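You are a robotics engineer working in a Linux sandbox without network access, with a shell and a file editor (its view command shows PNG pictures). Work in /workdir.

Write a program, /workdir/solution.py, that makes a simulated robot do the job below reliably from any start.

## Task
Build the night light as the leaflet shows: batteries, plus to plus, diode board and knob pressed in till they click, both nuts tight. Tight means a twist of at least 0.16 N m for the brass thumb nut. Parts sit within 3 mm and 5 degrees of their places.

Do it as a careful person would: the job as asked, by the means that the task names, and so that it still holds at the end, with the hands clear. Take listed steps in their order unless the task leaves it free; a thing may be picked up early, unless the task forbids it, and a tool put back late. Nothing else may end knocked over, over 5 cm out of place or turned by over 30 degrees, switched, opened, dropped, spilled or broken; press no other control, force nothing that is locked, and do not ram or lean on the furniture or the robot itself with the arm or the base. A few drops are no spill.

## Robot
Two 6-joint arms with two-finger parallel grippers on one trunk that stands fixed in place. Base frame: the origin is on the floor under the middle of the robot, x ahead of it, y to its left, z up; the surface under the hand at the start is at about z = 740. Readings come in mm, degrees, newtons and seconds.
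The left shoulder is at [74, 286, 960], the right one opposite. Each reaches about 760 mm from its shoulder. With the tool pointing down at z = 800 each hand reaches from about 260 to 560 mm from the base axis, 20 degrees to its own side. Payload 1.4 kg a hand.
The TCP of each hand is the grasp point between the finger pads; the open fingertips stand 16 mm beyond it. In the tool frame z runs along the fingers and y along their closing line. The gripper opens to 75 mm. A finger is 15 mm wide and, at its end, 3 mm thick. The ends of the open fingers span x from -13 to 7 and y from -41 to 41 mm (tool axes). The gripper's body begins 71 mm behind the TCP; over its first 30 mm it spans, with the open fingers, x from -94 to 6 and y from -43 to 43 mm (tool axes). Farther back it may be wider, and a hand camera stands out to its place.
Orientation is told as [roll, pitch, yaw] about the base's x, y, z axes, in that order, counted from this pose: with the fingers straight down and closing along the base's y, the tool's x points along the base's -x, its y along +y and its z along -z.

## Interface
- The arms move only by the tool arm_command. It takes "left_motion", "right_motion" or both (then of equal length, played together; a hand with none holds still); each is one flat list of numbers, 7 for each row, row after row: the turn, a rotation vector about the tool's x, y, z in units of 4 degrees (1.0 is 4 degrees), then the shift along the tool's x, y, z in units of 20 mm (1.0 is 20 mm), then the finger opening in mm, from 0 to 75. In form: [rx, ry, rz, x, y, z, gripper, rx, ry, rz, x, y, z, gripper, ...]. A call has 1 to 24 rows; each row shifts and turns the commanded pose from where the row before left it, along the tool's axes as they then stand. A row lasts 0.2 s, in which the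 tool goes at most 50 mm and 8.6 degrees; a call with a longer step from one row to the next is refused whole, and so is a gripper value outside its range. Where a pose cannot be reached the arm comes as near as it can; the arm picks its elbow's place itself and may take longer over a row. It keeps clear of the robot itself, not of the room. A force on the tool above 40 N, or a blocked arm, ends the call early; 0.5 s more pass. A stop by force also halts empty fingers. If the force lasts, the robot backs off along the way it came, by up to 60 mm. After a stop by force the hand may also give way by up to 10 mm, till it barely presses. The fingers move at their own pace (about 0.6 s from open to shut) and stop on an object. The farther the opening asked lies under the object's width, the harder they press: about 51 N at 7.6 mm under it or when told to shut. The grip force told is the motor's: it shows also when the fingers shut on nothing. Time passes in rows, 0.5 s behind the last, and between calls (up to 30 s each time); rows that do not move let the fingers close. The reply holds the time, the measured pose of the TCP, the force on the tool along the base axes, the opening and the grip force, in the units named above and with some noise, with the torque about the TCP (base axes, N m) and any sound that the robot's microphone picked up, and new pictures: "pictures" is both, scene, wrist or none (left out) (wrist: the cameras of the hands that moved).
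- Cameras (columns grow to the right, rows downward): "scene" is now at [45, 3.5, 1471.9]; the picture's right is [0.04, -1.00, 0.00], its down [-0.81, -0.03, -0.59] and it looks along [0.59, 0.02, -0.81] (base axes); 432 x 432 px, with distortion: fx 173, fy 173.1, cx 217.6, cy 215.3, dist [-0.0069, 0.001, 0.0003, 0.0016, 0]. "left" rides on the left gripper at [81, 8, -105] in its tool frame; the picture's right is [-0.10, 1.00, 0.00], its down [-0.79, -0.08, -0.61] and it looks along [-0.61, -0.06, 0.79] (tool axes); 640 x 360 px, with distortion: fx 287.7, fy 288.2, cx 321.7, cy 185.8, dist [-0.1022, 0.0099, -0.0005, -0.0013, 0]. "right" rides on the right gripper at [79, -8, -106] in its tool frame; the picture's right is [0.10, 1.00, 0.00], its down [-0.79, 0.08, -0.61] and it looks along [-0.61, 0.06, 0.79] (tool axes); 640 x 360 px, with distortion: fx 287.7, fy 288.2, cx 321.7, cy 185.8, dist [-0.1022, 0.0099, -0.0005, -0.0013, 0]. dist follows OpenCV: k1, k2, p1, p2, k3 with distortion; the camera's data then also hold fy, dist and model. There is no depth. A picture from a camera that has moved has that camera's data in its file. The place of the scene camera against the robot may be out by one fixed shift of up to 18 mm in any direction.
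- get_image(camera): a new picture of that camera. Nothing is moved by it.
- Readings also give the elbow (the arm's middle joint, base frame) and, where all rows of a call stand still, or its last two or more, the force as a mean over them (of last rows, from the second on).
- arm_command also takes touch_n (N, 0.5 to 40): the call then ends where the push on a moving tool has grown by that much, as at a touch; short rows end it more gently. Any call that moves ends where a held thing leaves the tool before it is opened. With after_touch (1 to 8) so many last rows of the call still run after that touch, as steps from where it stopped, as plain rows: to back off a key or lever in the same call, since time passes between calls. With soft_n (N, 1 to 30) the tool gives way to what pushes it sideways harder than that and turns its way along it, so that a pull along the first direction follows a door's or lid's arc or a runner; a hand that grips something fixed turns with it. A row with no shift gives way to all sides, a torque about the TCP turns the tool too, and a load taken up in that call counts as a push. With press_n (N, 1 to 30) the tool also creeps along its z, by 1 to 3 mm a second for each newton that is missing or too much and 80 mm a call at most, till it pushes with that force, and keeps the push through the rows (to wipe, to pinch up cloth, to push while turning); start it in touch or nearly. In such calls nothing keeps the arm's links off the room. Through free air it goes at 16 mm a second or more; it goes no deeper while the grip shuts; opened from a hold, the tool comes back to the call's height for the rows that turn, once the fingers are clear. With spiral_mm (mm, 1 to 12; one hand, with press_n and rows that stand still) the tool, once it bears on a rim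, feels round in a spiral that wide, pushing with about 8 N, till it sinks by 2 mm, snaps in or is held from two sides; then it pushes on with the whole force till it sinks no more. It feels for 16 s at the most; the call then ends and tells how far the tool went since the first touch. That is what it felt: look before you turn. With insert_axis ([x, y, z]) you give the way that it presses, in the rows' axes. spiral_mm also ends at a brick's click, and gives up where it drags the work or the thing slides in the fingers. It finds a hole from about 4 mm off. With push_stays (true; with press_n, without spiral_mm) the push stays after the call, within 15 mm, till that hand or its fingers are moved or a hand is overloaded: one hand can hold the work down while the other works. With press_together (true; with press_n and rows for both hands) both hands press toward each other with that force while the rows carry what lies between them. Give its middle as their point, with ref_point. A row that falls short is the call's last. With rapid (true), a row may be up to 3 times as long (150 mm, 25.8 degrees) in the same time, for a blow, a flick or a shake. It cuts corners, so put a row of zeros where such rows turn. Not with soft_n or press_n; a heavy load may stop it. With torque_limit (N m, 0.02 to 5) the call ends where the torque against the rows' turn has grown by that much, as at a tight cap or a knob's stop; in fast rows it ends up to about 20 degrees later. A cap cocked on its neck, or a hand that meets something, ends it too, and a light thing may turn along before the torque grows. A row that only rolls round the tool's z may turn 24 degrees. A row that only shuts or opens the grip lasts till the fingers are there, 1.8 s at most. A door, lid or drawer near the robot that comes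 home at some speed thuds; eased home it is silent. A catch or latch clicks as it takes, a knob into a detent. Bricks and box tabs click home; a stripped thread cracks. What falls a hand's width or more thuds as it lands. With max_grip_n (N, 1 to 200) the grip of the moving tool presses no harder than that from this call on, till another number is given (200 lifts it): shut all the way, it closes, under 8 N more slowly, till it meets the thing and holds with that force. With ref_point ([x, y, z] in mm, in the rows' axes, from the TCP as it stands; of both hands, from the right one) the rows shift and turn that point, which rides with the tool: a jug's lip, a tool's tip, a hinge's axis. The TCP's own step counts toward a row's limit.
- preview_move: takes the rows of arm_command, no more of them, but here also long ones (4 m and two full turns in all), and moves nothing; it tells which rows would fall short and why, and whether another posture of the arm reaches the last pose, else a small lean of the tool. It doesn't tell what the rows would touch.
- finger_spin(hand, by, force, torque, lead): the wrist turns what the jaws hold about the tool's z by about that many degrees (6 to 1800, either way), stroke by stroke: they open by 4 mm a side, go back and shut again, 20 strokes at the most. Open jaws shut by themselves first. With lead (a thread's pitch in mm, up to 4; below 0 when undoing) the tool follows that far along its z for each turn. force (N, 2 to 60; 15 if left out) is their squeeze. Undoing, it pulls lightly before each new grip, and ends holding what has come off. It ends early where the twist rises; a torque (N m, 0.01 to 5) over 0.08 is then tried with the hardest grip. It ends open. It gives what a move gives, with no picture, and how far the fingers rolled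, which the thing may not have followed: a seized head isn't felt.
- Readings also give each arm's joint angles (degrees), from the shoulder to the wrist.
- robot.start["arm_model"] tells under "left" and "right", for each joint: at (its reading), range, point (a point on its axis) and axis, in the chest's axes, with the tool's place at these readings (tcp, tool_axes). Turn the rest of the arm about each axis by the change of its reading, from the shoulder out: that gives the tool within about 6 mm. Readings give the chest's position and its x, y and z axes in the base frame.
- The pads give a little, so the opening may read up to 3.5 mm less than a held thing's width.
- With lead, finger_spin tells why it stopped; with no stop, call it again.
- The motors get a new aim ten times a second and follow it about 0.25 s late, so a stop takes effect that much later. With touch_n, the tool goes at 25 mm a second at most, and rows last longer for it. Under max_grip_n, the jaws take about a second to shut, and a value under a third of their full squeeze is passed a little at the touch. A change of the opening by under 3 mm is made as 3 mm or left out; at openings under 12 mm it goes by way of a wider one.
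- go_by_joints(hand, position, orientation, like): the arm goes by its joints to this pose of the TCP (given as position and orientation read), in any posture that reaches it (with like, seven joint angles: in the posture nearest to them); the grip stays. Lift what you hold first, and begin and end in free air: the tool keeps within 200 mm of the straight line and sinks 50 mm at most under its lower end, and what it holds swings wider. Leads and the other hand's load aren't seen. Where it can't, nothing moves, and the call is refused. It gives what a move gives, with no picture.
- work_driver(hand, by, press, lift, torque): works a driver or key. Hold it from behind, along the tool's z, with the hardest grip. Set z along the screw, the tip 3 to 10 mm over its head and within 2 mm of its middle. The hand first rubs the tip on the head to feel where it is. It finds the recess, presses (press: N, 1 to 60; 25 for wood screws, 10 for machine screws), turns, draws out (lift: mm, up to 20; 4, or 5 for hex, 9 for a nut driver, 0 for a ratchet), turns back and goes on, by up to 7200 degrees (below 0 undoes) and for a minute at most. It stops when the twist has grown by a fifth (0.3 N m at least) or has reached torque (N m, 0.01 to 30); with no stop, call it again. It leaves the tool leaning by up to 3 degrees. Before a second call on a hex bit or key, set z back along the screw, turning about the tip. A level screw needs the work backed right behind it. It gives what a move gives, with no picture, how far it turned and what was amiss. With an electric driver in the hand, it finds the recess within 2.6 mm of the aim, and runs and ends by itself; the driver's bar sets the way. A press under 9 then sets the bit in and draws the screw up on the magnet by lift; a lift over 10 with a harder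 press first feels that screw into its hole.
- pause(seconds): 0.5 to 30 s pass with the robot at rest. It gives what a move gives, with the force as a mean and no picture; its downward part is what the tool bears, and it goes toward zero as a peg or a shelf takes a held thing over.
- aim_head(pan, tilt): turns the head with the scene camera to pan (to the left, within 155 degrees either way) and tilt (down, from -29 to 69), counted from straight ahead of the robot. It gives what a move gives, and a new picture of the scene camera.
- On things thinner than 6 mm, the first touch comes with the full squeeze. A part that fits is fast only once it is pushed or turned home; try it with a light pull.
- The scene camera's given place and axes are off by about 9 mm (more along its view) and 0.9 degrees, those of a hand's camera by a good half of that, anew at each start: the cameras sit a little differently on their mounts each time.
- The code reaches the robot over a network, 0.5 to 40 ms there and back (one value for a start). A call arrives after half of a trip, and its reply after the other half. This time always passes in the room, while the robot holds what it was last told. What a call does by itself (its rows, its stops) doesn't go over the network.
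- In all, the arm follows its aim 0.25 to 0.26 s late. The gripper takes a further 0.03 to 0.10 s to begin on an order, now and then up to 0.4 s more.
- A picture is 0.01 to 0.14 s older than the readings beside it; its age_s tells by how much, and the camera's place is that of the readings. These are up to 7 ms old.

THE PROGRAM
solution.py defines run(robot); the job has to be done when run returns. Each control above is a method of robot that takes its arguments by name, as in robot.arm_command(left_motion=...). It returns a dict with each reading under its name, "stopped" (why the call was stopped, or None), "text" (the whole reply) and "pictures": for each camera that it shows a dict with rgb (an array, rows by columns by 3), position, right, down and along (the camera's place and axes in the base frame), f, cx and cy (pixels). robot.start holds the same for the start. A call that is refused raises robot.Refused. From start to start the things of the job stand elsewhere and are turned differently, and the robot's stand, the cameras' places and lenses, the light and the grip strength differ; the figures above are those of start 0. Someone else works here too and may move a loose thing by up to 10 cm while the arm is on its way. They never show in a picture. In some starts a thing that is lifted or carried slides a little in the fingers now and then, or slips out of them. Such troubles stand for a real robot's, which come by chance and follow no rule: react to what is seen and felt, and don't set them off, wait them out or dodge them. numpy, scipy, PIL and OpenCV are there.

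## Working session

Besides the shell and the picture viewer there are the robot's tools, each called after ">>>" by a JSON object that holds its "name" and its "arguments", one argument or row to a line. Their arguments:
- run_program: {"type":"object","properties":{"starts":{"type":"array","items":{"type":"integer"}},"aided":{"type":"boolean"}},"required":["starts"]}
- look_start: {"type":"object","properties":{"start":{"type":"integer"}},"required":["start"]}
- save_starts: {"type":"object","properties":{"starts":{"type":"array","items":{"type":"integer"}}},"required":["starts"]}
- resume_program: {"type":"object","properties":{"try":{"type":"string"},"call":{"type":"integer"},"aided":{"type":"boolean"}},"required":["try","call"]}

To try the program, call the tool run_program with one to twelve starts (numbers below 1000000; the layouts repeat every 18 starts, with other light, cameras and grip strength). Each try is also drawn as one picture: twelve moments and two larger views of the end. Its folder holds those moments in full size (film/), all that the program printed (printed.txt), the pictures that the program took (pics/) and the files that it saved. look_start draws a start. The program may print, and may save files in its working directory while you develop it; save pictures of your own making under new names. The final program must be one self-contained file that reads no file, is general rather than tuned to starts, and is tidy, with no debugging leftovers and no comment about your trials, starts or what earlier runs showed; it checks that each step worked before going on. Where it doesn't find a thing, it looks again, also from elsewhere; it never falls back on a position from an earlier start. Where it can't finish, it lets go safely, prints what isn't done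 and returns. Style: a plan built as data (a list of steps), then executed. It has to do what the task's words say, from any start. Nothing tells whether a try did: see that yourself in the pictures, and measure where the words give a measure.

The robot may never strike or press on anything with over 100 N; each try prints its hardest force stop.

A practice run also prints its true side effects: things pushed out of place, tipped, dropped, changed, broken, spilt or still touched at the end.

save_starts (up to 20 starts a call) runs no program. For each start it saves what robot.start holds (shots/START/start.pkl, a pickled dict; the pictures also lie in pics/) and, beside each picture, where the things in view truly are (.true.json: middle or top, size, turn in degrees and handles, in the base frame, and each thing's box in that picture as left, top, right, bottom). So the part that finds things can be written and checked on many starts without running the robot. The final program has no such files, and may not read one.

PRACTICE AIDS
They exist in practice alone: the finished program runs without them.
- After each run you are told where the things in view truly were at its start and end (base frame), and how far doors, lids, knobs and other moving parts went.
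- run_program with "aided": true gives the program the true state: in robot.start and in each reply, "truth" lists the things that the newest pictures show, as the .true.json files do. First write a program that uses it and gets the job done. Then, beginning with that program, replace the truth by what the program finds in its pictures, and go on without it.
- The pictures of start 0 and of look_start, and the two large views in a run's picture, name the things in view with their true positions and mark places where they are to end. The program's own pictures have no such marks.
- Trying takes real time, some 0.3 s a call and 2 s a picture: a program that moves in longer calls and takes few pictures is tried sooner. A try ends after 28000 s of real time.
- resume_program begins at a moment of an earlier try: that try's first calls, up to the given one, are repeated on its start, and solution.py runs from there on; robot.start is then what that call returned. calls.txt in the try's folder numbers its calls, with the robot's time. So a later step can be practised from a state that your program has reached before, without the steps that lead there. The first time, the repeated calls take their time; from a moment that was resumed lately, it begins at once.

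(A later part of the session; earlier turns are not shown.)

```bash
cd /workdir; cat src/m5_arm.py src/m6_planner.py
```

```text
# -------------------------------------------------------------------- arms

class Arm(ArmModel):
    """Drives one arm in joint space, making up for its calibration errors and its friction."""

    def __init__(self, robot, belief, side):
        super().__init__(belief, side, robot.start, robot.start["pictures"][side])
        self.robot, self.reply = robot, robot.start
        self.command, self.grip, self.load, self.adrift = self.motors.copy(), 75.0, None, True
        self.droop = np.array([0.0, -0.3, 0.25, -0.2, 0.0, 0.0])
        self.friction = np.array([0.35, 1.3, 0.9, 1.1, 1.15, 0.95])
        self.kick = np.array([self.friction * 1.5] * 2)
        self.heard, self.parked, self.grasp = "", False, None

    def anchor(self):
        """Makes the robot's commanded pose known again. The hand has to be in free air."""
        self.take_reading(self.reply)
        self.reply = self.robot.go_by_joints(hand=self.side, position=list(self.reply[self.side + "_position"]),
                                             orientation=list(self.reply[self.side + "_orientation"]))
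        self.command, self.adrift = self.motors.copy(), False
        self.take_reading(self.reply)

    def motors_for(self, joints):
        return joints - self.bias(joints - self.errors[self.OFFSET])

    def room(self, T, sink=10.0):
        """Degrees left to the nearest joint limit, or to the stand, at tool poses of any leading shape."""
        motors = self.joints_for(T) - self.bias(self.motors)
        return np.fmin(joint_room(motors), stand_gap(self.sign, motors, sink) / 2)

    def play(self, commands, grip=None, picture=False, **options):
        """Sends joint commands as rows; one row each, unless the step is too long for one."""
        self.grip = self.grip if grip is None else float(np.clip(grip, 0, 75))
        rows, last, longest = [], self.command, 3 if options.get("rapid") else 1
        for command in np.clip(commands, JOINT_LOW - (5, 8, 12, 1.7, 5, 1.7), JOINT_HIGH + (5, 4, 5, 1.7, 5, 1.7)):
            for count in itertools.count(1):
                poses = chain(self.sign, np.linspace(last, command, count + 1))[0]
                steps = np.array([to_twist(inverse(a) @ b) for a, b in zip(poses, poses[1:])])
                if (np.linalg.norm(steps.reshape(-1, 2, 3), axis=2) < np.array([48, 8.4]) * longest).all():
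                    break
            rows += [[*(step[3:] / 4), *(step[:3] / 20), self.grip] for step in steps]
            last = command
        for first in range(0, len(rows), 24):
            motion = [float(v) for row in rows[first:first + 24] for v in row]
            shot = "wrist" if picture and first + 24 >= len(rows) else "none"
            self.reply = self.robot.arm_command(**{self.side + "_motion": motion}, pictures=shot, **options)
            self.heard += self.reply["text"]
            if self.reply["stopped"] or "out of reach" in self.reply["text"]:
                self.lose_command()
                raise Trouble(f"the {self.side} arm has stopped short: {self.reply['stopped'] or 'out of reach'}")
        self.command = last
        self.take_reading(self.reply, self.command - self.droop)

    def lose_command(self):
        self.take_reading(self.reply)
        self.command, self.adrift = self.motors.copy(), True

    def follow(self, path, extra=0, learn=True, **options):
        """Follows true joint angles, leading each joint by its friction. Extra is added to the commands."""
        targets = np.array([self.motors_for(q) for q in path])
        commands, last, way = [], self.motors - self.BACKLASH * self.lag, np.zeros(6)
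        run = np.zeros(6)
        for target in targets:
            step = target - last
            moving = abs(step) > 0.06
            run = np.where(moving, np.where(step * way > 0, run, 0) + abs(step), run)
            way, last = np.where(moving, np.sign(step), way), np.where(moving, target, last)
            held = np.where(way == 0, self.motors, target + self.BACKLASH * way)
            commands.append(held + self.droop + self.friction * way)
        if self.load and self.load.kind is BASE:
            extra = np.array([self.bearing(q, self.chain(q)[0][:3, 3], (0, 0, BASE_WEIGHT)) for q in path])
        commands = np.array(commands) + extra
        self.play([*commands, commands[-1]], **options)
        if learn:
            miss = np.where(run > 0.4, np.clip(held - self.motors, -0.8, 0.8), 0)
            self.droop += 0.5 * miss
            self.friction += 0.15 * miss * way

    def straight(self, goal, step=10.0, start=None):
        """True joint angles along a straight line of the tool."""
        start = self.pose if start is None else start
        twist = to_twist(inverse(start) @ goal)
        count = int(max(np.linalg.norm(twist[:3]), np.linalg.norm(twist[3:]) * 4) / step) + 1
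        path = self.joints_for(np.array([start @ from_twist(twist * (k + 1) / count) for k in range(count)]))
        if joint_room(path - self.bias(self.motors)).min() < -1.5:
            raise Trouble(f"the {self.side} arm does not reach that far")
        return path

    def glide(self, goal, step=10.0, **options):
        self.follow(self.straight(goal, step), **options)

    def resting(self):
        """The command under which the joints stay where they are without any strain."""
        return self.motors + self.droop

    def nudge(self, change, **options):
        """Moves joints by fractions of a degree with one short pulse, and learns how hard that has to be."""
        way = np.sign(change) * (abs(change) > 0.035)
        size, index = np.minimum(abs(change), 0.6), ((way > 0).astype(int), np.arange(6))
        rest, before = self.resting(), self.motors
        self.play([rest + way * (self.kick[index] + 1.8 * size), rest], rapid=True, **options)
        self.kick[index] += abs(way) * 1.3 * np.clip(size - way * (self.motors - before), -0.3, 0.25)
        self.kick = np.clip(self.kick, 0.7 * self.friction, 2.6 * self.friction)

    def correction(self, points, targets, joints):
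        """The change of some joints that takes points of the tool to targets, and the miss that would be left."""
        _, origins, axes = self.chain(self.joints)
        J = RAD * np.cross(axes, points[:, None] - origins).transpose(0, 2, 1) * np.isin(np.arange(6), joints)
        rise = float(1 in joints)
        A = np.r_[J[:, :2].reshape(-1, 6), rise * J[:, 2].mean(0)[None]]
        wanted = np.r_[(targets - points)[:, :2].ravel(), rise * (targets - points)[:, 2].mean()]
        change = np.linalg.solve(A.T @ A + np.diag([1e-3, 1e-3, 1e-3, 0.02, 0.02, 0.05]), A.T @ wanted)
        return change, np.linalg.norm(J[:, :2, 3:] @ change[3:], axis=1).max()

    def set_grip(self, opening, **options):
        self.play([self.command] * 2, grip=opening, **options)

    def shut(self, force):
        """Shuts the fingers with at most so much force, and waits for them."""
        self.play([self.resting()] * 2, grip=0, max_grip_n=force)
        for _ in range(4):
            before = self.opening
            self.set_grip(0)
            if abs(before - self.opening) < 0.5 and self.reply[self.side + "_grip_force"] > min(force / 2, 20):
                break

    def bearing(self, joints, point, force):
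        """What to add to the joint commands for the tool to press with a force at a point."""
        _, origins, axes = self.chain(joints)
        return (axes * np.cross(point - origins, force)).sum(1) / 1000 / STIFFNESS


# ---------------------------------------------------------------- planning

TIP = np.array([1.5, 0.0, 16.3])
RELAY_COST = 7.0
WALL = Kind("leaflet", [], [box((0, 300), (-900, 900), (0, 400))])


def hand_spheres(opening):
    """Centres and radii of spheres that cover the hand, in the tool's frame."""
    spheres = []
    for z, back, thick in ((14.8, -3, 3), (9, -8, 4.2), (1, -15, 5.5), (-10, -25, 7.5), (-22, -36, 11), (-36, -50, 17)):
        radius = thick / 2
        for x in np.linspace(7 - radius, back + radius * 0.4, int((7 - back) / (thick + 1)) + 2):
            spheres += [(x, way * (opening / 2 + radius), z, radius) for way in (1, -1)]
    wide = max(50, opening / 2 + 28) - 17
    spheres += [(x, y, -66, 19) for x in (-82, -58, -34, -10) for y in np.linspace(-wide, wide, 5)]
    spheres += [(-44, 0, z, 32) for z in (-100, -130)] + [(-44, 0, -180, 52), (80, 0, -107, 28), (30, 0, -118, 14)]
    return np.array(spheres)


def load_spheres(kind, in_tool, pitch=12):
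    """Spheres that cover a held part, in the tool's frame."""
    spheres = []
    for low, high in kind.solids:
        radius = min(high - low) / 2
        ticks = [np.linspace(a + radius, b - radius, int((b - a - 2 * radius) / pitch + 0.99) + 1) for a, b in zip(low, high)]
        spheres += [(*moved(in_tool, p), radius) for p in itertools.product(*ticks)]
    return np.array(spheres)


def clearance(tools, spheres, things, table=True):
    """For each tool pose, the least gap between the spheres and the things or the table."""
    tools = np.reshape(tools, (-1, 4, 4))
    centres = spheres[:, :3] @ tools[:, :3, :3].transpose(0, 2, 1) + tools[:, None, :3, 3]
    gaps = centres[..., 2] - TABLE_Z if table else np.full(centres.shape[:2], 99.0)
    for thing in things:
        if thing.known:
            local = moved(inverse(thing.pose), centres)
            solids = thing.kind.solids
            near = (np.maximum(solids[:, 0].min(0) - local, local - solids[:, 1].max(0)).max(-1) < spheres[:, 3] + 30)
            outside = np.maximum(solids[:, 0] - local[near][:, None], local[near][:, None] - solids[:, 1])
            gap = np.linalg.norm(np.maximum(outside, 0), axis=-1) + np.minimum(outside.max(-1), 0)
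            gaps[near] = np.minimum(gaps[near], gap.min(-1, initial=99))
    return np.minimum((gaps - spheres[:, 3]).min(1), 30)


def between(start, goal, step=1.0):
    """Joint angles from one posture to another, about 30 mm or 7 degrees times step apart."""
    count = int((abs(goal - start) / (3.5, 4, 5, 6, 7, 7.5)).max() / step) + 1
    return np.linspace(start, goal, count + 1)[1:]


def raised(sign, joints, height):
    """A posture with the tool so much higher, drawn back and tipped outward as far as need be."""
    tool = chain(sign, joints)[0]
    outward = unit((tool[:3, 3] - shoulder(sign)) * (1, 1, 0))
    for effort in range(12):
        T = shifted(tool, (0, 0, height) - outward * 8 * effort)
        T[:3, :3] = pose(turn=np.cross(outward, (0, 0, 2.5 * effort)))[:3, :3] @ T[:3, :3]
        q = joints_for(sign, T)
        if joint_room(q) > 4:
            return q
    return joints


def route(arm, goal, things):
    """A path of true joint angles to the goal that keeps the hand and its load clear."""
    spheres = hand_spheres(max(arm.opening, arm.grip))
    if arm.load:
        spheres = np.r_[spheres, load_spheres(arm.load.kind, arm.load.local)]
    things = [thing for thing in things if thing is not arm.load]
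    start, best = arm.joints, None
    ends = arm.chain(np.array([start, goal]))[0]
    end_gaps = clearance(ends, spheres, things)
    for up, down in sorted(itertools.product((0, 30, 70, 120, 180), repeat=2), key=sum):
        corners = [start, raised(arm.sign, start, up), raised(arm.sign, goal, down), goal]
        legs = [(a, b) for a, b in zip(corners, corners[1:]) if abs(a - b).max() > 0.01] or [(start, goal)]
        path = np.concatenate([between(a, b, 0.5) for a, b in legs])
        tools = arm.chain(path)[0]
        away = np.linalg.norm(tools[:, None, :3, 3] - ends[:, :3, 3], axis=2)
        wanted = np.minimum((end_gaps - 2 + 0.2 * away).min(1), 25)
        spare = (clearance(tools, spheres, things) - wanted).min()
        spare = min(spare, 5 * stand_gap(arm.sign, path - arm.bias(arm.motors), 8).min())
        if best is None or spare > best[0]:
            best = spare, legs
        if spare >= 0:
            break
    if best[0] < -15:
        raise Trouble(f"there is no free way for the {arm.side} arm")
    return np.concatenate([between(a, b, 0.8 if arm.load else 1.0) for a, b in best[1]])


class Grasp:
    """A pose of the tool in a part's frame, with the part's width between the pads.

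    The part is drawn out upward, or along the fingers if slanted. Only exact grasps serve to seat it.
    """

    def __init__(self, tip, yaw, tilt, width, cost=0.0, lean=0.0, exact=True, slanted=False):
        lifted = np.add(tip, (0, 0, 5.4 * abs(np.sin(tilt * RAD))))
        self.square = at(*lifted, yaw) @ DOWN @ ry(tilt) @ pose(-TIP)
        self.tool = at(*lifted, yaw) @ rx(lean) @ DOWN @ ry(tilt) @ pose(-TIP)
        self.away = -self.tool[:3, 2] if slanted else np.array([0.0, 0, 1])
        self.width, self.exact, self.lean = width, exact, lean
        self.cost = cost + abs(tilt) / 12 + (tilt / 30) ** 2 + abs(lean) / 2

    def bearing(self, point):
        """The angle from the fingers' direction at which the hand's camera sees a point of the part."""
        x, _, z = moved(inverse(self.tool), point) - (80, 0, -105)
        return np.arctan2(-x, z) / RAD


def grasps_for(kind):
    """All the ways in which a kind of part may be taken."""
    sides, tilts = (0, 180), (0, -10, 10, -20, 20, -30, 30, -40, 40)
    if kind is BASE:
        return [Grasp((x, 0, SLATE_TOP + 1), yaw, tilt, 58, abs(x) / 10) for x in (0, -15, 15) for yaw in sides for tilt in tilts]
    if kind in LAYERS:
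        grasps = [Grasp((x, 0, 2), yaw, tilt, 58, abs(x) / 40)
                  for x in (0, -40, 40, -55, 55, -70, 70, -85, 85, -100, 100) for yaw in sides for tilt in tilts]
        for grasp in grasps:
            bearing = min((grasp.bearing((x, 0, LAYER)) for x in (-POST_X, POST_X)), key=lambda angle: abs(angle - 28))
            grasp.exact = 9 < bearing < 51 and abs(grasp.tool[0, 3]) < 95
            grasp.cost += 2.5 * (bearing > 35)
        grasps += [Grasp((x, 0, 2), yaw, tilt, 58, 2 + abs(x) / 20, lean, exact=False)
                   for x in (0, -50, 50) for yaw in sides for tilt in tilts[:5] for lean in (-9, 9)]
        if kind is not TOP:
            grasps += [Grasp((x, y, 2), yaw, tilt, 25, 4 + abs(y) / 10, exact=False, slanted=True)
                       for x in (-104.5, 104.5) for y in (0, -12, 12) for yaw in (-90, 90) for tilt in tilts + (-50, 50)]
        return grasps
    if kind is DIODE:
        return [Grasp((x, 0, 2.5), yaw, tilt, 42, abs(x) / 10, exact=abs(x) < 20)
                for x in (0, -12, 12, -35, 35) for yaw in sides for tilt in tilts]
    if kind is BATTERY:
        return [Grasp((x, 0, -3.5), yaw, tilt, 14, abs(x) / 20, exact=abs(x) < 18)
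                for x in (0, -13, 13, -20, 20) for yaw in sides for tilt in tilts]
    if kind in (NUT, KNOB):
        height, width, steepest = (4, 23.5, 0) if kind is NUT else (2.5, 20, 20)
        return [Grasp((0, 0, height), yaw, tilt, width, exact=abs(tilt) <= steepest, slanted=abs(tilt) > 20)
                for yaw in range(0, 360, 15) for tilt in tilts + (-48, 48)]
    top = kind.solids[:, 1, 2].max()
    return [Grasp((0, 0, top - (17 if abs(lean) < 5 else 12)), yaw, tilt, 4, lean=lean)
            for yaw in sides for tilt in tilts[:7] for lean in (0, -3, 3, -6, 6, -9, 9, -12, 12, -16, 16)]


def approach(part_pose, grasp, tool, distances):
    """Tool poses at some distances from a grasp, along its way in."""
    return np.array([part_pose @ shifted(tool, grasp.away * d) for d in distances])


def reach_costs(arm, poses, grasps, placing, lift=28):
    """For each pose of a part and each grasp, the cost of being near the arm's limits; infinite beyond them."""
    tools = np.array([grasp.square if placing else grasp.tool for grasp in grasps])
    above = tools.copy()
    above[:, :3, 3] += [grasp.away * lift for grasp in grasps]
    poses = np.reshape(poses, (-1, 1, 4, 4))
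    room = np.minimum(arm.room(poses @ tools, 50 if placing else 10), arm.room(poses @ above))
    return np.where(room > 3, 0.3 * np.maximum(14 - room, 0), np.inf)


def crowding(part_pose, grasp, tool, gap, things):
    """The cost of the open hand being near other things on its way to a grasp; infinite if it hits them."""
    tools = approach(part_pose, grasp, tool, (2.5, 14, 28))
    spare = clearance(tools, hand_spheres(min(grasp.width + 2 * gap, 75)), things).min()
    return np.inf if spare < -3 else max(3 - spare, 0) + 6 * max(0.5 - spare, 0)


class Move:
    """One carry: who takes a part how, how wide the fingers open for it, and where it goes."""

    def __init__(self, arm, grasp, gap, goal, cost, final=True):
        self.arm, self.grasp, self.gap, self.goal, self.cost, self.final = arm, grasp, gap, goal, cost, final


class Planner:
    """Finds the carry that takes a part to one of its goals, or to a spot from which it can get there."""

    def __init__(self, arms, part, things):
        self.arms, self.part = arms, part
        self.others = [thing for thing in things if thing is not part]
        self.grasps = grasps_for(part.kind)
        self.exact = np.array([0 if grasp.exact else np.inf for grasp in self.grasps])
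        self.own = np.array([grasp.cost for grasp in self.grasps])
        self.gaps = np.zeros((len(arms), len(self.grasps)))
        self.taking = np.array([reach_costs(arm, part.pose, self.grasps, False)[0] for arm in arms]) + self.own
        around = things if part.kind is BASE else self.others
        for a, g in np.argwhere(np.isfinite(self.taking)):
            cost, self.gaps[a, g] = min((crowding(part.pose, self.grasps[g], self.grasps[g].tool, gap, around) + extra, gap)
                                        for gap, extra in ((8, 0), (5, 1), (3.2, 3)))
            self.taking[a, g] += cost

    def reach(self, poses, lift=28):
        return np.array([reach_costs(arm, poses, self.grasps, True, lift) for arm in self.arms])

    def placing(self, goals, lift, extra):
        """Costs by arm, goal and grasp, with the clearance at the goals."""
        costs = self.reach(goals, lift) + self.exact + extra
        for n, g in np.argwhere(np.isfinite(costs).any(0)):
            costs[:, n, g] += crowding(goals[n], self.grasps[g], self.grasps[g].square, 2, self.others)
        return costs

    def move(self, costs, goals, final):
        a, n, g = np.unravel_index(costs.argmin(), costs.shape)
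        return Move(self.arms[a], self.grasps[g], self.gaps[a, g], goals[n], costs[a, n, g], final)

    def plan(self, goals, lift, extra, spots):
        """Spots is called for the poses in which the part could be laid down on the way."""
        placing = self.placing(goals, lift, extra)
        best = self.move(self.taking[:, None] + placing, goals, True)
        if best.cost > RELAY_COST:
            spots = spots()
            reach = self.reach(spots)
            first = self.taking[:, None] + reach
            second = (reach + self.own + placing.min(1)[:, None]).min((0, 2))
            detour = np.linalg.norm(spots[:, :3, 3] - (self.part.position + goals[0][:3, 3]) / 2, axis=1) / 200
            totals = first.min((0, 2)) + second + detour + RELAY_COST
            for n in totals.argsort()[:200]:
                if not totals[n] < best.cost:
                    break
                move = self.move(first[:, n:n + 1], spots[n:n + 1], False)
                if crowding(spots[n], move.grasp, move.grasp.square, 5, self.others) < 1:
                    best, best.cost = move, totals[n]
        if not np.isfinite(best.cost):
            raise Trouble(f"no arm can take the {self.part.name} to its place")
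        return best
```

```bash
cd /workdir; cat src/m7_search.py src/m8_job.py src/m9_plan.py
```

```text
# --------------------------------------------------------------- searching

SEARCH_X, SEARCH_Y, CELL, TILE = np.arange(0, 900, 2.0), np.arange(-840, 840, 2.0), 2.0, 60
PANE_SLOTS = [at(x, y, 6) for x in (-66, 62) for y in (20, 95)]
BOARDS = [PANE_BOARD, FRAME_BOARD]
FLAT_KINDS = STAGES + BOARDS
MISTAKEN_TURNS = {**dict.fromkeys(STAGES, (0, 180)), PANE_BOARD: (0, 90, 180, 270), FRAME_BOARD: (0, 90)}


def edge_maps(view, height, colours, pool):
    """For each colour and each of 16 outward directions, how well the top view shows such an edge."""
    grid = np.stack(np.meshgrid(SEARCH_X, SEARCH_Y, [height], indexing="ij"), -1)[:, :, 0]
    eye, pixels = view.source.camera[:3, 3], view.pixels(grid)
    seen = (sample(view.free, pixels) > 0) & view.shows(pixels) & (np.linalg.norm(grid - eye, axis=2) < 1.7 * (eye[2] - height))
    top, maps = sample(view.smooth, pixels), []
    for colour in colours:
        slopes = [cv2.Sobel(top @ colour.astype(np.float32), cv2.CV_32F, dx, 1 - dx, scale=1 / 8) for dx in (0, 1)]
        for angle in np.arange(16) * np.pi / 8:
            c, s = np.float32(np.cos(angle)), np.float32(np.sin(angle))
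            fall = np.maximum(-c * slopes[0] - s * slopes[1] - abs(c * slopes[1] - s * slopes[0]), 0)
            fall = cv2.dilate(fall / (fall + 5) * seen, np.ones((2 * pool + 1,) * 2))
            maps.append(np.where(seen, fall, np.float32(0.25))[::pool, ::pool])
    return np.array(maps), seen[::pool, ::pool]


def sightings(view, kind, level):
    """Scores and poses at which a kind of thing, lying flat on a level, matches the picture."""
    size = np.linalg.norm(kind.high[:2])
    pool = 1 + (size > 80) + (size > 150)
    cell, height, eye = CELL * pool, level + min(kind.high[2] - kind.low[2], 16) / 2, view.source.camera[:3, 3]
    colours = np.unique(np.concatenate([kind.edges(np.array([x, 0, 300])) for x in (-300, 300)])[:, 9:], axis=0)
    maps, seen = edge_maps(view, height, colours, pool)
    pad = int(size / cell) + 12
    maps, found = np.pad(maps, ((0, 0), (pad, pad + TILE), (pad, pad + TILE)), constant_values=0.25), []
    near = cv2.dilate(seen.astype(np.uint8), np.ones((pad // 2,) * 2))
    for i, j in itertools.product(range(int(160 / cell), int(760 / cell), TILE), range(0, seen.shape[1], TILE)):
        if not near[i:i + TILE, j:j + TILE].any():
            continue
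        corner = np.array([SEARCH_X[0] + i * cell, SEARCH_Y[0] + j * cell])
        middle, yaws, scores = corner + TILE * cell / 2, range(0, 1 if kind.spins == 2 else 360, 4 if size > 40 else 10), []
        for yaw in yaws:
            T = at(*middle, level - kind.low[2], yaw)
            edges = kind.edges(moved(inverse(T), eye))
            edges = edges[np.linspace(0, len(edges) - 1, 70).astype(int)]
            points, outward = moved(T, edges[:, :3]), edges[:, 6:9] @ T[:3, :3].T
            points = eye + (points - eye) * ((height - eye[2]) / (points[:, 2:] - eye[2]))
            cells = ((points[:, :2] - middle) / cell).round().astype(int).clip(-pad, pad) + (pad + i, pad + j)
            layers = 16 * (edges[:, 9:] @ colours.T).argmax(1) + np.round(np.arctan2(outward[:, 1], outward[:, 0]) * 8 / np.pi) % 16
            scores.append(sum(maps[k, a:a + TILE, b:b + TILE] for k, (a, b) in zip(layers.astype(int), cells)) / len(edges))
        best, turns = np.max(scores, 0), np.argmax(scores, 0)
        for a, b in np.argwhere((best == cv2.dilate(best, np.ones((11, 11)))) & (best > 0.36)):
            found.append((best[a, b], at(*(corner + cell * np.array([a, b])), level - kind.low[2], yaws[turns[a, b]])))
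    return [(score, T) for score, T in found if kind.spins != 2 or brassy(view, T) == (kind is NUT)]


def brassy(view, T):
    """Whether a round part at T has the colour of brass."""
    colours = sample(view.smooth, view.pixels(moved(T, flat_edges(circle(6.5), 9, DARK)[None, :, :3])))
    return np.median(colours @ (0.4, 0, -1)) > 10


def underside(kind):
    """Points of a kind of thing on which it may rest."""
    if kind.spins == 2:
        points = circle(kind.high[0])[0]
    else:
        spans = [[np.linspace(a, b, int((b - a) / 3) + 2) for a, b in zip(low[:2], high[:2])]
                 for low, high in kind.solids if low[2] == kind.low[2]]
        points = np.array([p for span in spans for p in itertools.product(*span)])
    return np.c_[points * (1, 0.1 if kind.spins == 0 else 1), np.full(len(points), kind.low[2])]


def heights(points, things):
    """The height of the table, or of the things on it, under points."""
    out = np.full(len(points), TABLE_Z)
    for thing in things:
        if thing.known:
            local = moved(inverse(thing.pose), points)[:, None, :2]
            solids = thing.kind.solids
            inside = ((local > solids[:, 0, :2]) & (local < solids[:, 1, :2])).all(2)
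            out = np.maximum(out, np.where(inside, solids[:, 1, 2] + thing.position[2], 0).max(1))
    return out


def rests(kind, T, supports):
    """The poses in which a thing may have come to rest at about T, each with its errors."""
    middle, points = (kind.low + kind.high) / 2, underside(kind)
    centre = moved(T, middle)
    flat = at(*centre[:2], heights(centre[None], [] if kind in FLAT_KINDS else supports)[0] - kind.low[2], yaw_of(T))
    if kind in FLAT_KINDS:
        return [(flat, (5, 5, 0.1, 0.05, 0.05, 3))]
    floor, planes, found = heights(moved(flat, points), supports), [], []
    if kind not in LAYERS:
        planes, found = [np.array([0, 0, flat[2, 3] + kind.low[2]])], [(flat, (4, 4, 0.3, 0.2, 0.2, 3))]
    for lean in ((0, 0), (3, 0), (-3, 0), (0, 3), (0, -3)):
        plane = linprog((*lean, 1), -np.c_[points[:, :2], np.ones(len(points))], -floor,
                        bounds=[(-0.8, 0.8), (0, 0) if kind.spins == 0 else (-0.8, 0.8), (None, None)]).x
        if all(abs((plane - other) * (1, 1, 0.03)).max() > 0.05 for other in planes):
            planes.append(plane)
    for slope_x, slope_y, height in planes:
        rest = flat @ ry(-np.arctan(slope_x) / RAD) @ rx(np.arctan(slope_y) / RAD)
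        rest[:3, 3] = np.r_[centre[:2] - rest[:2, :3] @ middle, height - kind.low[2]]
        loose = min(0.2 + tilt_of(rest) / 8, 1)
        found.append((rest, (4, 4, 0.3 + 1.5 * loose, 0.2 + 4 * loose, 0.2 + 4 * loose, 3)))
    return found


class Search:
    """Finds things in a series of pictures."""

    def __init__(self, belief, things):
        self.belief, self.things, self.shots, self.matches = belief, things, [], {}

    def add(self, view):
        self.shots.append((view, view.source.reply, view.source.lag))

    def recall(self, index):
        """Puts the arm's model back to where a picture was taken."""
        view, reply, lag = self.shots[index]
        view.source.take_reading(reply)
        view.source.lag = lag
        return view

    def guesses(self, kind):
        """The best matches, grouped by their places, each with the picture that it comes from."""
        level = TABLE_Z + (0 if kind in FLAT_KINDS else 11 if kind in LAYERS else 4)
        for index in range(len(self.shots)):
            if (kind, index) not in self.matches:
                self.matches[kind, index] = [(score, T, index) for score, T in sightings(self.recall(index), kind, level)]
        matches = [match for index in range(len(self.shots)) for match in self.matches[kind, index]]
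        known = [thing for thing in self.things if thing.known]
        boards = [thing for thing in known if thing.kind in BOARDS]
        taken = [thing for thing in known if kind in FLAT_KINDS or thing not in boards and thing.kind not in PANES]
        rear, groups = max([board.position[0] + 220 for board in boards], default=np.inf), []
        for match in sorted(matches, key=lambda match: -match[0])[:300]:
            place = match[1][:3, 3]
            near = [group for group in groups if np.linalg.norm(group[0][1][:3, 3] - place) < 8 + np.linalg.norm(kind.high[:2]) / 8]
            if near:
                near[0].append(match)
            elif place[0] < rear and heights(place[None], taken)[0] == TABLE_Z:
                groups.append([match])
        return sorted(groups, key=lambda group: -group[0][0] - 0.2 * sum(max(match[0] - 0.5, 0) for match in group))

    def suppose(self, thing, T, sigma, first=None, sighted=None):
        """Puts a thing at T, or where it was sighted in one picture, and follows it through the pictures.

        Gives the number of edge samples that match, and the number of those that do not.
        """
        thing.put(T, sigma)
        if first is not None:
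            view = self.recall(first)
            thing.loosen((40, 40, 0, 0, 0, 8) if thing.kind in FLAT_KINDS else (20, 20, 3, 6, 6, 8))
            relative = inverse(view.source.camera) @ sighted
            sight = np.r_[inverse(relative)[:3, 3] / 6, np.zeros(6)]
            near = 2 + np.linalg.norm(thing.kind.high[:2]) / 50
            doubt = np.diag(np.r_[near, near, near, 90, 90, 4, 99, 99, 99] ** 2) + np.outer(sight, sight)
            view.accept(thing, Fit(relative, view.source.lens.copy(), np.linalg.inv(doubt), np.zeros(9), 0, 0, 0))
        tally, shown = np.zeros(2), [self.recall(index).prominence(thing) for index in range(len(self.shots))]
        for count, index in enumerate(sorted(np.flatnonzero(shown), key=lambda index: (index != first, -shown[index]))):
            view = self.recall(index)
            found = view.fit(thing)
            if found and found.surprise < 5 and found.share > 0.5:
                view.accept(thing, found)
                tally += found.count, found.count / found.share - found.count
            elif found:
                tally[1] += found.count / max(found.share, 0.1)
            if count > 1 and tally[1] > 2 * tally[0]:
                break
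        return tally

    def weigh(self, thing, options):
        """For each option of suppose: the tally, the option and the pose that it leads to."""
        outcomes = []
        for option in options:
            with self.belief.supposing():
                outcomes.append((self.suppose(thing, *option), option, thing.pose))
            note(f"      try {to_twist(option[0])} -> {to_twist(outcomes[-1][2])} {outcomes[-1][0]}")  # dbg
        return outcomes

    def candidates(self, thing):
        """Outcomes for ever more of the places where a thing may be."""
        kind, boards = thing.kind, [other for other in self.things if other.kind in BOARDS]
        if kind in PANES:
            taken = [other.position for other in self.things if other.known and other.kind in PANES]
            places = [boards[0].pose @ slot for slot in PANE_SLOTS if boards[0].known]
            yield self.weigh(thing, [(T, (2, 3, 0.5, 1, 1, 1.5)) for T in places if all(np.linalg.norm(T[:3, 3] - p) > 20 for p in taken)])
            return
        groups, turns = self.guesses(kind), MISTAKEN_TURNS.get(kind, (0,))
        for place, rank in sorted(itertools.product(range(5), range(3)), key=lambda pair: pair[0] + 1.5 * pair[1]):
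            for _, T, index in groups[place][rank:rank + 1] if place < len(groups) else []:
                sighted = self.weigh(thing, [(*rest, index, T @ rz(turn)) for turn in turns for rest in rests(kind, T @ rz(turn), boards)[:2]])
                tally, _, T = max(sighted, key=merit)
                if tally[0] > tally[1]:
                    rested = self.weigh(thing, [rest for turn in turns for rest in rests(kind, T @ rz(turn), boards)])
                    yield [(tally * (0.95, 1), *rest) for tally, *rest in sighted] + rested

    def find(self, thing):
        """Looks for a thing in all pictures. Tells whether it is there."""
        thing.known, best = False, (np.zeros(2), None, None)
        for outcomes in self.candidates(thing):
            best = max([best, *outcomes], key=merit)
            if best[0][0] > 3.5 * best[0][1] + 60:
                break
        if best[0][0] > 1.8 * best[0][1] + 15:
            self.suppose(thing, *best[1])
        note(f"  found {thing.name} {thing.known} {to_twist(thing.pose)} {best[0]}")  # dbg
        self.tally = best[0]  # dbg
        return thing.known


def merit(outcome):
    return outcome[0] @ (1, -1)


# --------------------------------------------------------------- the bench

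UP = np.array([0.0, 0.0, 1.0])
ON_TABLE = np.array([1, 1, 0.03, 0.01, 0.01, 0.5])


class Seat:
    """Where a part belongs on the base.

    It may be turned by any of the turns. It meets its guides at the given points of its own,
    drop millimetres above its place. It is on them once the force has sunk it by the catch.
    """

    def __init__(self, place, turns, drop, guides, catch=3.0, force=4.0):
        self.places, self.guides = [place @ rz(turn) for turn in turns], np.array(guides, float)
        self.drop, self.catch, self.force = drop, catch, force


class Bench:
    """The robot, what it believes about the things on the table, and its basic skills."""

    def __init__(self, robot):
        self.robot, self.belief = robot, Belief()
        self.arms = [Arm(robot, self.belief, side) for side in ("left", "right")]
        kinds = (BASE, PANE_BOARD, FRAME_BOARD, TOP, WALNUT_FRAME, WHITE_FRAME, ORANGE_PANE, GREEN_PANE, BLUE_PANE,
                 DIODE, BATTERY, BATTERY, NUT, NUT, KNOB, WALL)
        self.things = [Thing(self.belief, kind) for kind in kinds]
        self.base, self.edge = self.things[0], None

    def all_of(self, *kinds):
        return [thing for thing in self.things if thing.kind in kinds]

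    def fitted(self):
        return [thing for thing in self.things if thing.holder is self.base]

    # ---- looking

    def view(self, arm):
        if not arm.reply.get("pictures", {}).get(arm.side):
            arm.reply["pictures"] = self.robot.get_image(camera=arm.side)["pictures"]
        return View(arm, arm.reply["pictures"][arm.side], self.things)

    def track(self, view, thing, *args, **options):  # dbg
        seen = view.track(thing, *args, **options)  # dbg
        note(f"    [{self.robot.n}] {thing.name} {seen} {view.last}")  # dbg
        return seen  # dbg

    def look_at_base(self, arm):
        """Updates the base, the parts on it and the part in the hand."""
        view = self.view(arm)
        if self.base is not arm.load and self.track(view, self.base, ON_TABLE * 8) is False:
            raise Trouble("the base is not where it was", self.base)
        for diode in self.all_of(DIODE):
            if diode.holder is self.base and diode.known:
                view.track(diode, least=0.7)
        if arm.load:
            self.look_at_load(arm, view)

    def look_at_load(self, arm, view, first=False):
        slip = (3, 0.3, 4, 0, 0, 0) if arm.load.kind.spins == 2 else (5, 0.5, 5, 2, 8, 2)
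        if self.track(view, arm.load, slip, arm.pose @ pose(TIP), 0.5, not first) is False:
            raise Trouble(f"the {arm.load.name} does not sit in the hand as it should", arm.load)

    # ---- moving

    def travel(self, arm, goal, **options):
        """Goes to a tool pose through free air, with the other hand out of the way."""
        for other in self.arms:
            if other is not arm and not other.parked:
                self.park(other)
        if arm.adrift:
            arm.anchor()
        if arm.room(goal) < 0:
            raise Trouble(f"the {arm.side} arm does not reach that far")
        arm.parked = False
        arm.follow(route(arm, arm.joints_for(goal), self.things), **options)

    def park(self, arm):
        if arm.adrift:
            arm.anchor()
        arm.follow(route(arm, arm.joints_for(at(270, arm.sign * 420, 950, arm.sign * 30) @ DOWN), self.things))
        arm.parked = True

    def gaze(self, arm, target, distance, turn=0):
        """A tool pose from which the camera sees a point from about so far, or None."""
        outward = target - shoulder(arm.sign)
        heading = np.arctan2(outward[1], outward[0]) / RAD
        for lean, swing in itertools.product((0, 12, 24, 36), (0, 25, -25)):
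            T = rz(heading) @ ry(-lean) @ rz(turn + swing) @ DOWN
            T = shifted(T, target - moved(T @ arm.eye, unit((0, -0.3, 1)) * distance))
            if arm.room(T) > 5 and clearance(T, hand_spheres(75), self.things)[0] > 20:
                return T
        return None

    def spots(self, part):
        """Poses in which a part could be laid down with room around it."""
        height = TABLE_Z - part.kind.solids[:, 0, 2].min()
        yaws = (0, 7, 15) if part.kind.spins == 2 else range(0, 360, 30)
        yaws = range(0, 360, 60) if part.kind.spins == 2 else yaws
        spots = np.array([at(x, y, height, yaw) for x in np.arange(self.edge + 25, 540, 25)
                          for y in range(-450, 451, 30) for yaw in yaws])
        corners = np.array(list(itertools.product(*np.array([part.kind.solids[:, 0].min(0), part.kind.solids[:, 1].max(0)]).T)))
        spots = spots[(spots[:, 0, :3] @ corners.T + spots[:, 0, 3:]).min(1) > self.edge + 12]
        others = [thing for thing in self.things if thing is not part]
        spheres = load_spheres(part.kind, np.eye(4), 25)
        spots = spots[clearance(spots, spheres, others, table=False) > 18]
        if part.kind in LAYERS:
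            board = self.all_of(FRAME_BOARD)[0]
            rails = np.array([board.pose @ at(0, y, RAIL_TOP, yaw) for y in range(-90, 91, 10) for yaw in (0, 180)])
            spots = np.r_[spots, rails[clearance(rails, spheres, [t for t in others if t is not board], table=False) > 14]]
        return spots

    # ---- taking and leaving

    def steer(self, arm, points, targets, joints, tolerance, tries=8):
        """Nudges the wrist till points of the tool lie over their targets. Both are functions of the belief."""
        for _ in range(tries):
            change, miss = arm.correction(points(), targets(), joints)
            if miss < tolerance:
                break
            arm.nudge(change * (0, 0, 0, 1, 1, 1))
        note(f"    steer {_} miss {miss:.2f} {change}")  # dbg
        return _ > 0

    def take(self, part, move):
        """Grips a part and lifts it."""
        arm, grasp = move.arm, move.grasp

        def above(distance):
            return approach(part.pose, grasp, grasp.tool, [distance])[0]
        opening = min(grasp.width + 2 * move.gap, 75)
        self.travel(arm, above(45 if arm.room(above(45)) > 3 else 28), grip=max(opening, 45), picture=True)
        for distance in (18, 0):
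            view = self.view(arm)
            before = part.pose
            if not self.track(view, part, (8, 8, 2, 3, 3, 5)):
                raise Trouble(f"the {part.name} is not where it was", part)
            if np.linalg.norm(before[:3, 3] - part.position) > 15:
                raise Trouble(f"the {part.name} has been moved")
            if distance == 0:
                tip = moved(grasp.tool, [TIP])
                self.steer(arm, lambda: moved(arm.pose, [TIP]), lambda: moved(part.pose, tip + grasp.away * distance_to(arm, part, grasp)),
                           (3, 4), 0.35 * move.gap, 3)
            arm.glide(above(distance), step=6, grip=opening, picture=distance > 0)
        for _ in range(2):
            if abs(distance_to(arm, part, grasp)) > 1.2:
                arm.glide(above(0))
        note("    grasp err", to_twist(inverse(above(0)) @ arm.pose))  # dbg
        arm.shut(12 if abs(grasp.lean) > 4 and grasp.width < 6 else 200)
        if abs(arm.opening - grasp.width + 1) > 3 + abs(grasp.lean) / 5:
            raise Trouble(f"the fingers have not closed on the {part.name}", part)
        self.attach(arm, part, grasp)
        arm.glide(shifted(arm.pose, part.pose[:3, :3] @ grasp.away * 26), step=7, picture=True)
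        if grasp.lean:
            arm.shut(200)
        self.look_at_load(arm, self.view(arm), first=True)
        note("    in hand", to_twist(part.local @ grasp.square), arm.opening, arm.reply[arm.side + "_ft_force"])  # dbg

    def attach(self, arm, part, grasp):
        """The pads centre the part and square it up; along the pads it stays as it lay."""
        tip = pose(TIP)
        slip = to_twist(inverse(arm.pose @ tip) @ part.pose @ grasp.tool @ tip)
        round_one = part.kind.spins == 2
        held = arm.pose @ tip @ from_twist(slip * (1, 0, 1, 0.3, 1, 0)) @ inverse(grasp.square @ tip)
        sigma = (0.8, 0.35, 0.6) + ((0.5, 0.5, 0.1) if round_one else (1.2 + abs(grasp.lean) / 3, 1.2, 0.7))
        part.put(held, sigma, arm, arm.pose @ tip)
        arm.load, arm.grasp = part, grasp

    def tool_for(self, arm, goal, height=0.0):
        return shifted(goal, UP * height) @ inverse(arm.load.local)

    def let_go(self, arm, place, sigma, holder=None, gap=4.0):
        """Opens the fingers and draws back from a part that now stands at the given place."""
        part, grasp = arm.load, arm.grasp
        arm.play([arm.resting()] * 2)
        arm.set_grip(grasp.width + 2 * gap)
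        arm.load = None
        part.put(place, sigma, holder)
        away = place[:3, :3] @ grasp.away
        arm.glide(shifted(arm.pose, away * 26), step=7, picture=True)

    def lay_down(self, arm, goal):
        """Sets the held part down on the table."""
        part = arm.load
        self.travel(arm, self.tool_for(arm, goal, 22), picture=True)
        self.look_at_load(arm, self.view(arm))
        arm.glide(self.tool_for(arm, goal, 6), step=6)
        arm.glide(self.tool_for(arm, goal, -4), step=4, learn=False)
        place = at(*part.position[:2], goal[2, 3], yaw_of(part.pose))
        self.let_go(arm, place, ON_TABLE * 2 + (0, 0, 0.3, 0, 0, 0), gap=6)
        self.track(self.view(arm), part, ON_TABLE * 8)

    def carry(self, part, goals, lift=28, extra=0):
        """Takes a part in a grip that serves one of the goals, by way of other spots if need be."""
        for _ in range(3):
            move = Planner(self.arms, part, self.things).plan(goals(), lift, extra, lambda: self.spots(part))
            note(f"  {part.name}: {move.arm.side} cost {move.cost:.1f} final {move.final} gap {move.gap} tool {to_twist(move.grasp.tool @ DOWN)} goal {to_twist(move.goal)}")  # dbg
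            self.take(part, move)
            if move.final:
                return move
            self.lay_down(move.arm, move.goal)
        raise Trouble(f"the {part.name} cannot be brought within reach")

    # ---- seating

    def offset(self, part, place):
        """How far a part is from its place on the base, in the base's axes."""
        local = inverse(self.base.pose) @ part.pose
        return local[:3, 3] - place[:3, 3]

    def land(self, arm, seat, place, proof=lambda: True):
        """Lowers the held part onto its guides till it has sunk between them and the proof holds."""
        part = arm.load

        def height():
            return self.offset(part, place)[2] - seat.drop

        def points():
            return moved(part.pose, seat.guides)

        def hover(gap):
            joints = arm.joints_for(self.tool_for(arm, self.base.pose @ place, seat.drop))
            return joints - (0, gap / lever(), 0, 0, 0, 0)

        def lever():
            return RAD * (np.linalg.norm((part.position - shoulder(arm.sign))[:2]) - 20)
        self.travel(arm, self.tool_for(arm, self.base.pose @ place, seat.drop + 18), picture=True)
        self.look_at_base(arm)
        for attempt, aside in enumerate([(0, 0), (0, 0), (0.8, 0), (-0.8, 0), (0, 0.7), (0, -0.7), (0, 0), (1.6, 0), (-1.6, 0)]):
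            def targets():
                return moved(self.base.pose @ at(*aside, seat.drop) @ place, seat.guides)
            for _ in range(3):
                arm.glide(arm.chain(hover(4.5))[0], step=5)
                if 2.5 < height() < 8 and arm.correction(points(), targets(), (1, 3, 4, 5))[1] < 3.5:
                    break
            for _ in range(3):
                self.look_at_base(arm)
                if not self.steer(arm, points, targets, (1, 3, 4, 5), 0.5 if _ else 0.3):
                    break
            note("    hover", self.offset(part, place), height())  # dbg
            rest = arm.resting()
            sink = np.array([0, arm.friction[1] + (height() + 4) / lever(), 0, 0, 0, 0])
            arm.play([rest + sink * share for share in (0.6, 0.75, 0.9, 1, 1)])
            note("    sunk", self.offset(part, place), height(), arm.reply[arm.side + "_ft_force"])  # dbg
            for size in (1.6, 2.4):
                if height() > -seat.catch:
                    self.rub(arm, points().mean(0), seat.force, size)
                    note("    rubbed", self.offset(part, place), height(), arm.reply[arm.side + "_ft_force"])  # dbg
            self.base.loosen(ON_TABLE * 0.3)
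            arm.strain(0.1)
            note("    landed", attempt, self.offset(part, place), height(), truth(self, arm, part))  # dbg
            if height() < -seat.catch and np.linalg.norm(self.offset(part, place)[:2]) < 7 and proof():
                return
            arm.glide(shifted(arm.pose, UP * 9), step=5, learn=False)
        raise Trouble(f"the {part.name} does not find its way into its place")

    def rub(self, arm, point, force, size):
        """Bears down on a point and works the wrist round, by size times its friction."""
        middle = arm.resting() + arm.bearing(arm.joints, point, -UP * force) + arm.friction * (0, 1, 0, 0, 0, 0)
        angles = np.arange(12) * np.pi / 3
        ways = np.c_[np.zeros((12, 3)), np.cos(angles), np.sin(angles), np.cos(1.5 * angles)]
        arm.play([middle, *(middle + arm.friction * ways * size), middle, middle])

    def lower(self, arm, place):
        """Slides the held part down its guides."""
        for _ in range(4):
            height = self.offset(arm.load, place)[2]
            if height < 1.5:
                break
            arm.glide(self.tool_for(arm, self.base.pose @ place, max(height - 22, -3)), step=4, learn=False)
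            note("    lowered", self.offset(arm.load, place), arm.reply[arm.side + "_ft_force"])  # dbg

    def press(self, arm, point, forces):
        """Bears down on a point with growing force till it clicks. Tells whether it did."""
        arm.heard = ""
        for force in forces:
            push = arm.bearing(arm.joints, point, -UP * force)
            lead = arm.friction * np.clip(push / 1.5, -1, 1)
            start, end = arm.command, arm.resting() + push + lead * (0, 1, 0, 0, 0, 0)
            arm.play([*np.linspace(start, end, 4)[1:], end])
            note("    press", force, arm.reply[arm.side + "_ft_force"], arm.pose[:3, 3], sounds(arm))  # dbg
            if "snap" in arm.heard:
                break
        arm.play([*np.linspace(arm.command, arm.resting(), 3)[1:]])
        arm.strain(0.25)
        self.base.loosen(ON_TABLE * 0.7)
        return "snap" in arm.heard


def distance_to(arm, part, grasp):
    """How far the fingertips still are from a grasp, along its way in."""
    return (moved(inverse(part.pose) @ arm.pose, TIP) - moved(grasp.tool, TIP)) @ grasp.away


# ------------------------------------------------------------------- steps

ANY_TURN = range(0, 360, 30)
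POSTS = [(-POST_X, 0, 0), (POST_X, 0, 0)]


def fetch(bench, part, seat, extra=0):
    """Takes a part in a grip that serves its seat. Gives the arm and the place chosen."""
    def goals():
        return np.array([bench.base.pose @ place for place in seat.places])
    move = bench.carry(part, goals, seat.drop + 18, extra)
    return move.arm, min(seat.places, key=lambda place: abs(bench.base.pose @ place - move.goal).sum())


def leave(bench, arm, place, gap=4.0):
    """Lets go of a seated part and looks at it."""
    part = arm.load
    bench.let_go(arm, bench.base.pose @ place, (0.4, 0.4, 0.4, 0.4, 0.3, 0.3), bench.base, gap)
    bench.base.loosen(ON_TABLE * 0.5)
    if part.kind in LAYERS:
        bench.base.kind, part.known = STAGES[LAYERS.index(part.kind) + 1], False
    bench.look_at_base(arm)
    if part.known:
        bench.track(bench.view(arm), part, (4, 2, 6, 5, 8, 3), bench.base.pose @ place)
    note("  left", bench.offset(part, place), tilt_of(part.local), truth(bench, arm, part))  # dbg


def stack(bench, part, seat):
    arm, place = fetch(bench, part, seat)
    bench.land(arm, seat, place)
    bench.lower(arm, place)
    leave(bench, arm, place)


def click_in(bench, part, seat):
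    arm, place = fetch(bench, part, seat)
    bench.land(arm, seat, place)
    bench.press(arm, moved(bench.base.pose @ place, (0, 0, 0)), (4, 8, 12, 17, 22, 28))
    bench.look_at_base(arm)
    note("  pressed", bench.offset(part, place), truth(bench, arm, part))  # dbg
    leave(bench, arm, place, 2 if part.kind is BATTERY else 4)


def seat_of_pane(y):
    return Seat(at(SLOT_X, y, DECK + 3 * LAYER - 18), (0,), 18, [(-39, 0, 0), (39, 0, 0)])


def seat_of_layer(count, turns, top=POST_TOP):
    return Seat(at(z=DECK + count * LAYER), turns, top - DECK - count * LAYER, POSTS, top - POST_TOP + 3)


def seat_of_battery(y):
    return Seat(at(CLIP_X, y, CLIP_FLOOR + 7), (0,), 10.3, [(-25, 0, -7), (25, 0, -7)], 1.8)


def seat_of_nut(x):
    return Seat(at(x, 0, DECK + 3 * LAYER), ANY_TURN, POST_TOP - DECK - 3 * LAYER, [(0, 0, 0)], -1.5, 2)


DIODE_SEAT = Seat(at(SLOT_X, 0, DECK), (0, 180), 8.5, [(-35, 0, 0), (35, 0, 0)], force=6)
KNOB_SEAT = Seat(at(SHAFT_X, 0, 45.5), ANY_TURN, 9.5, [(0, 0, 0)])
```

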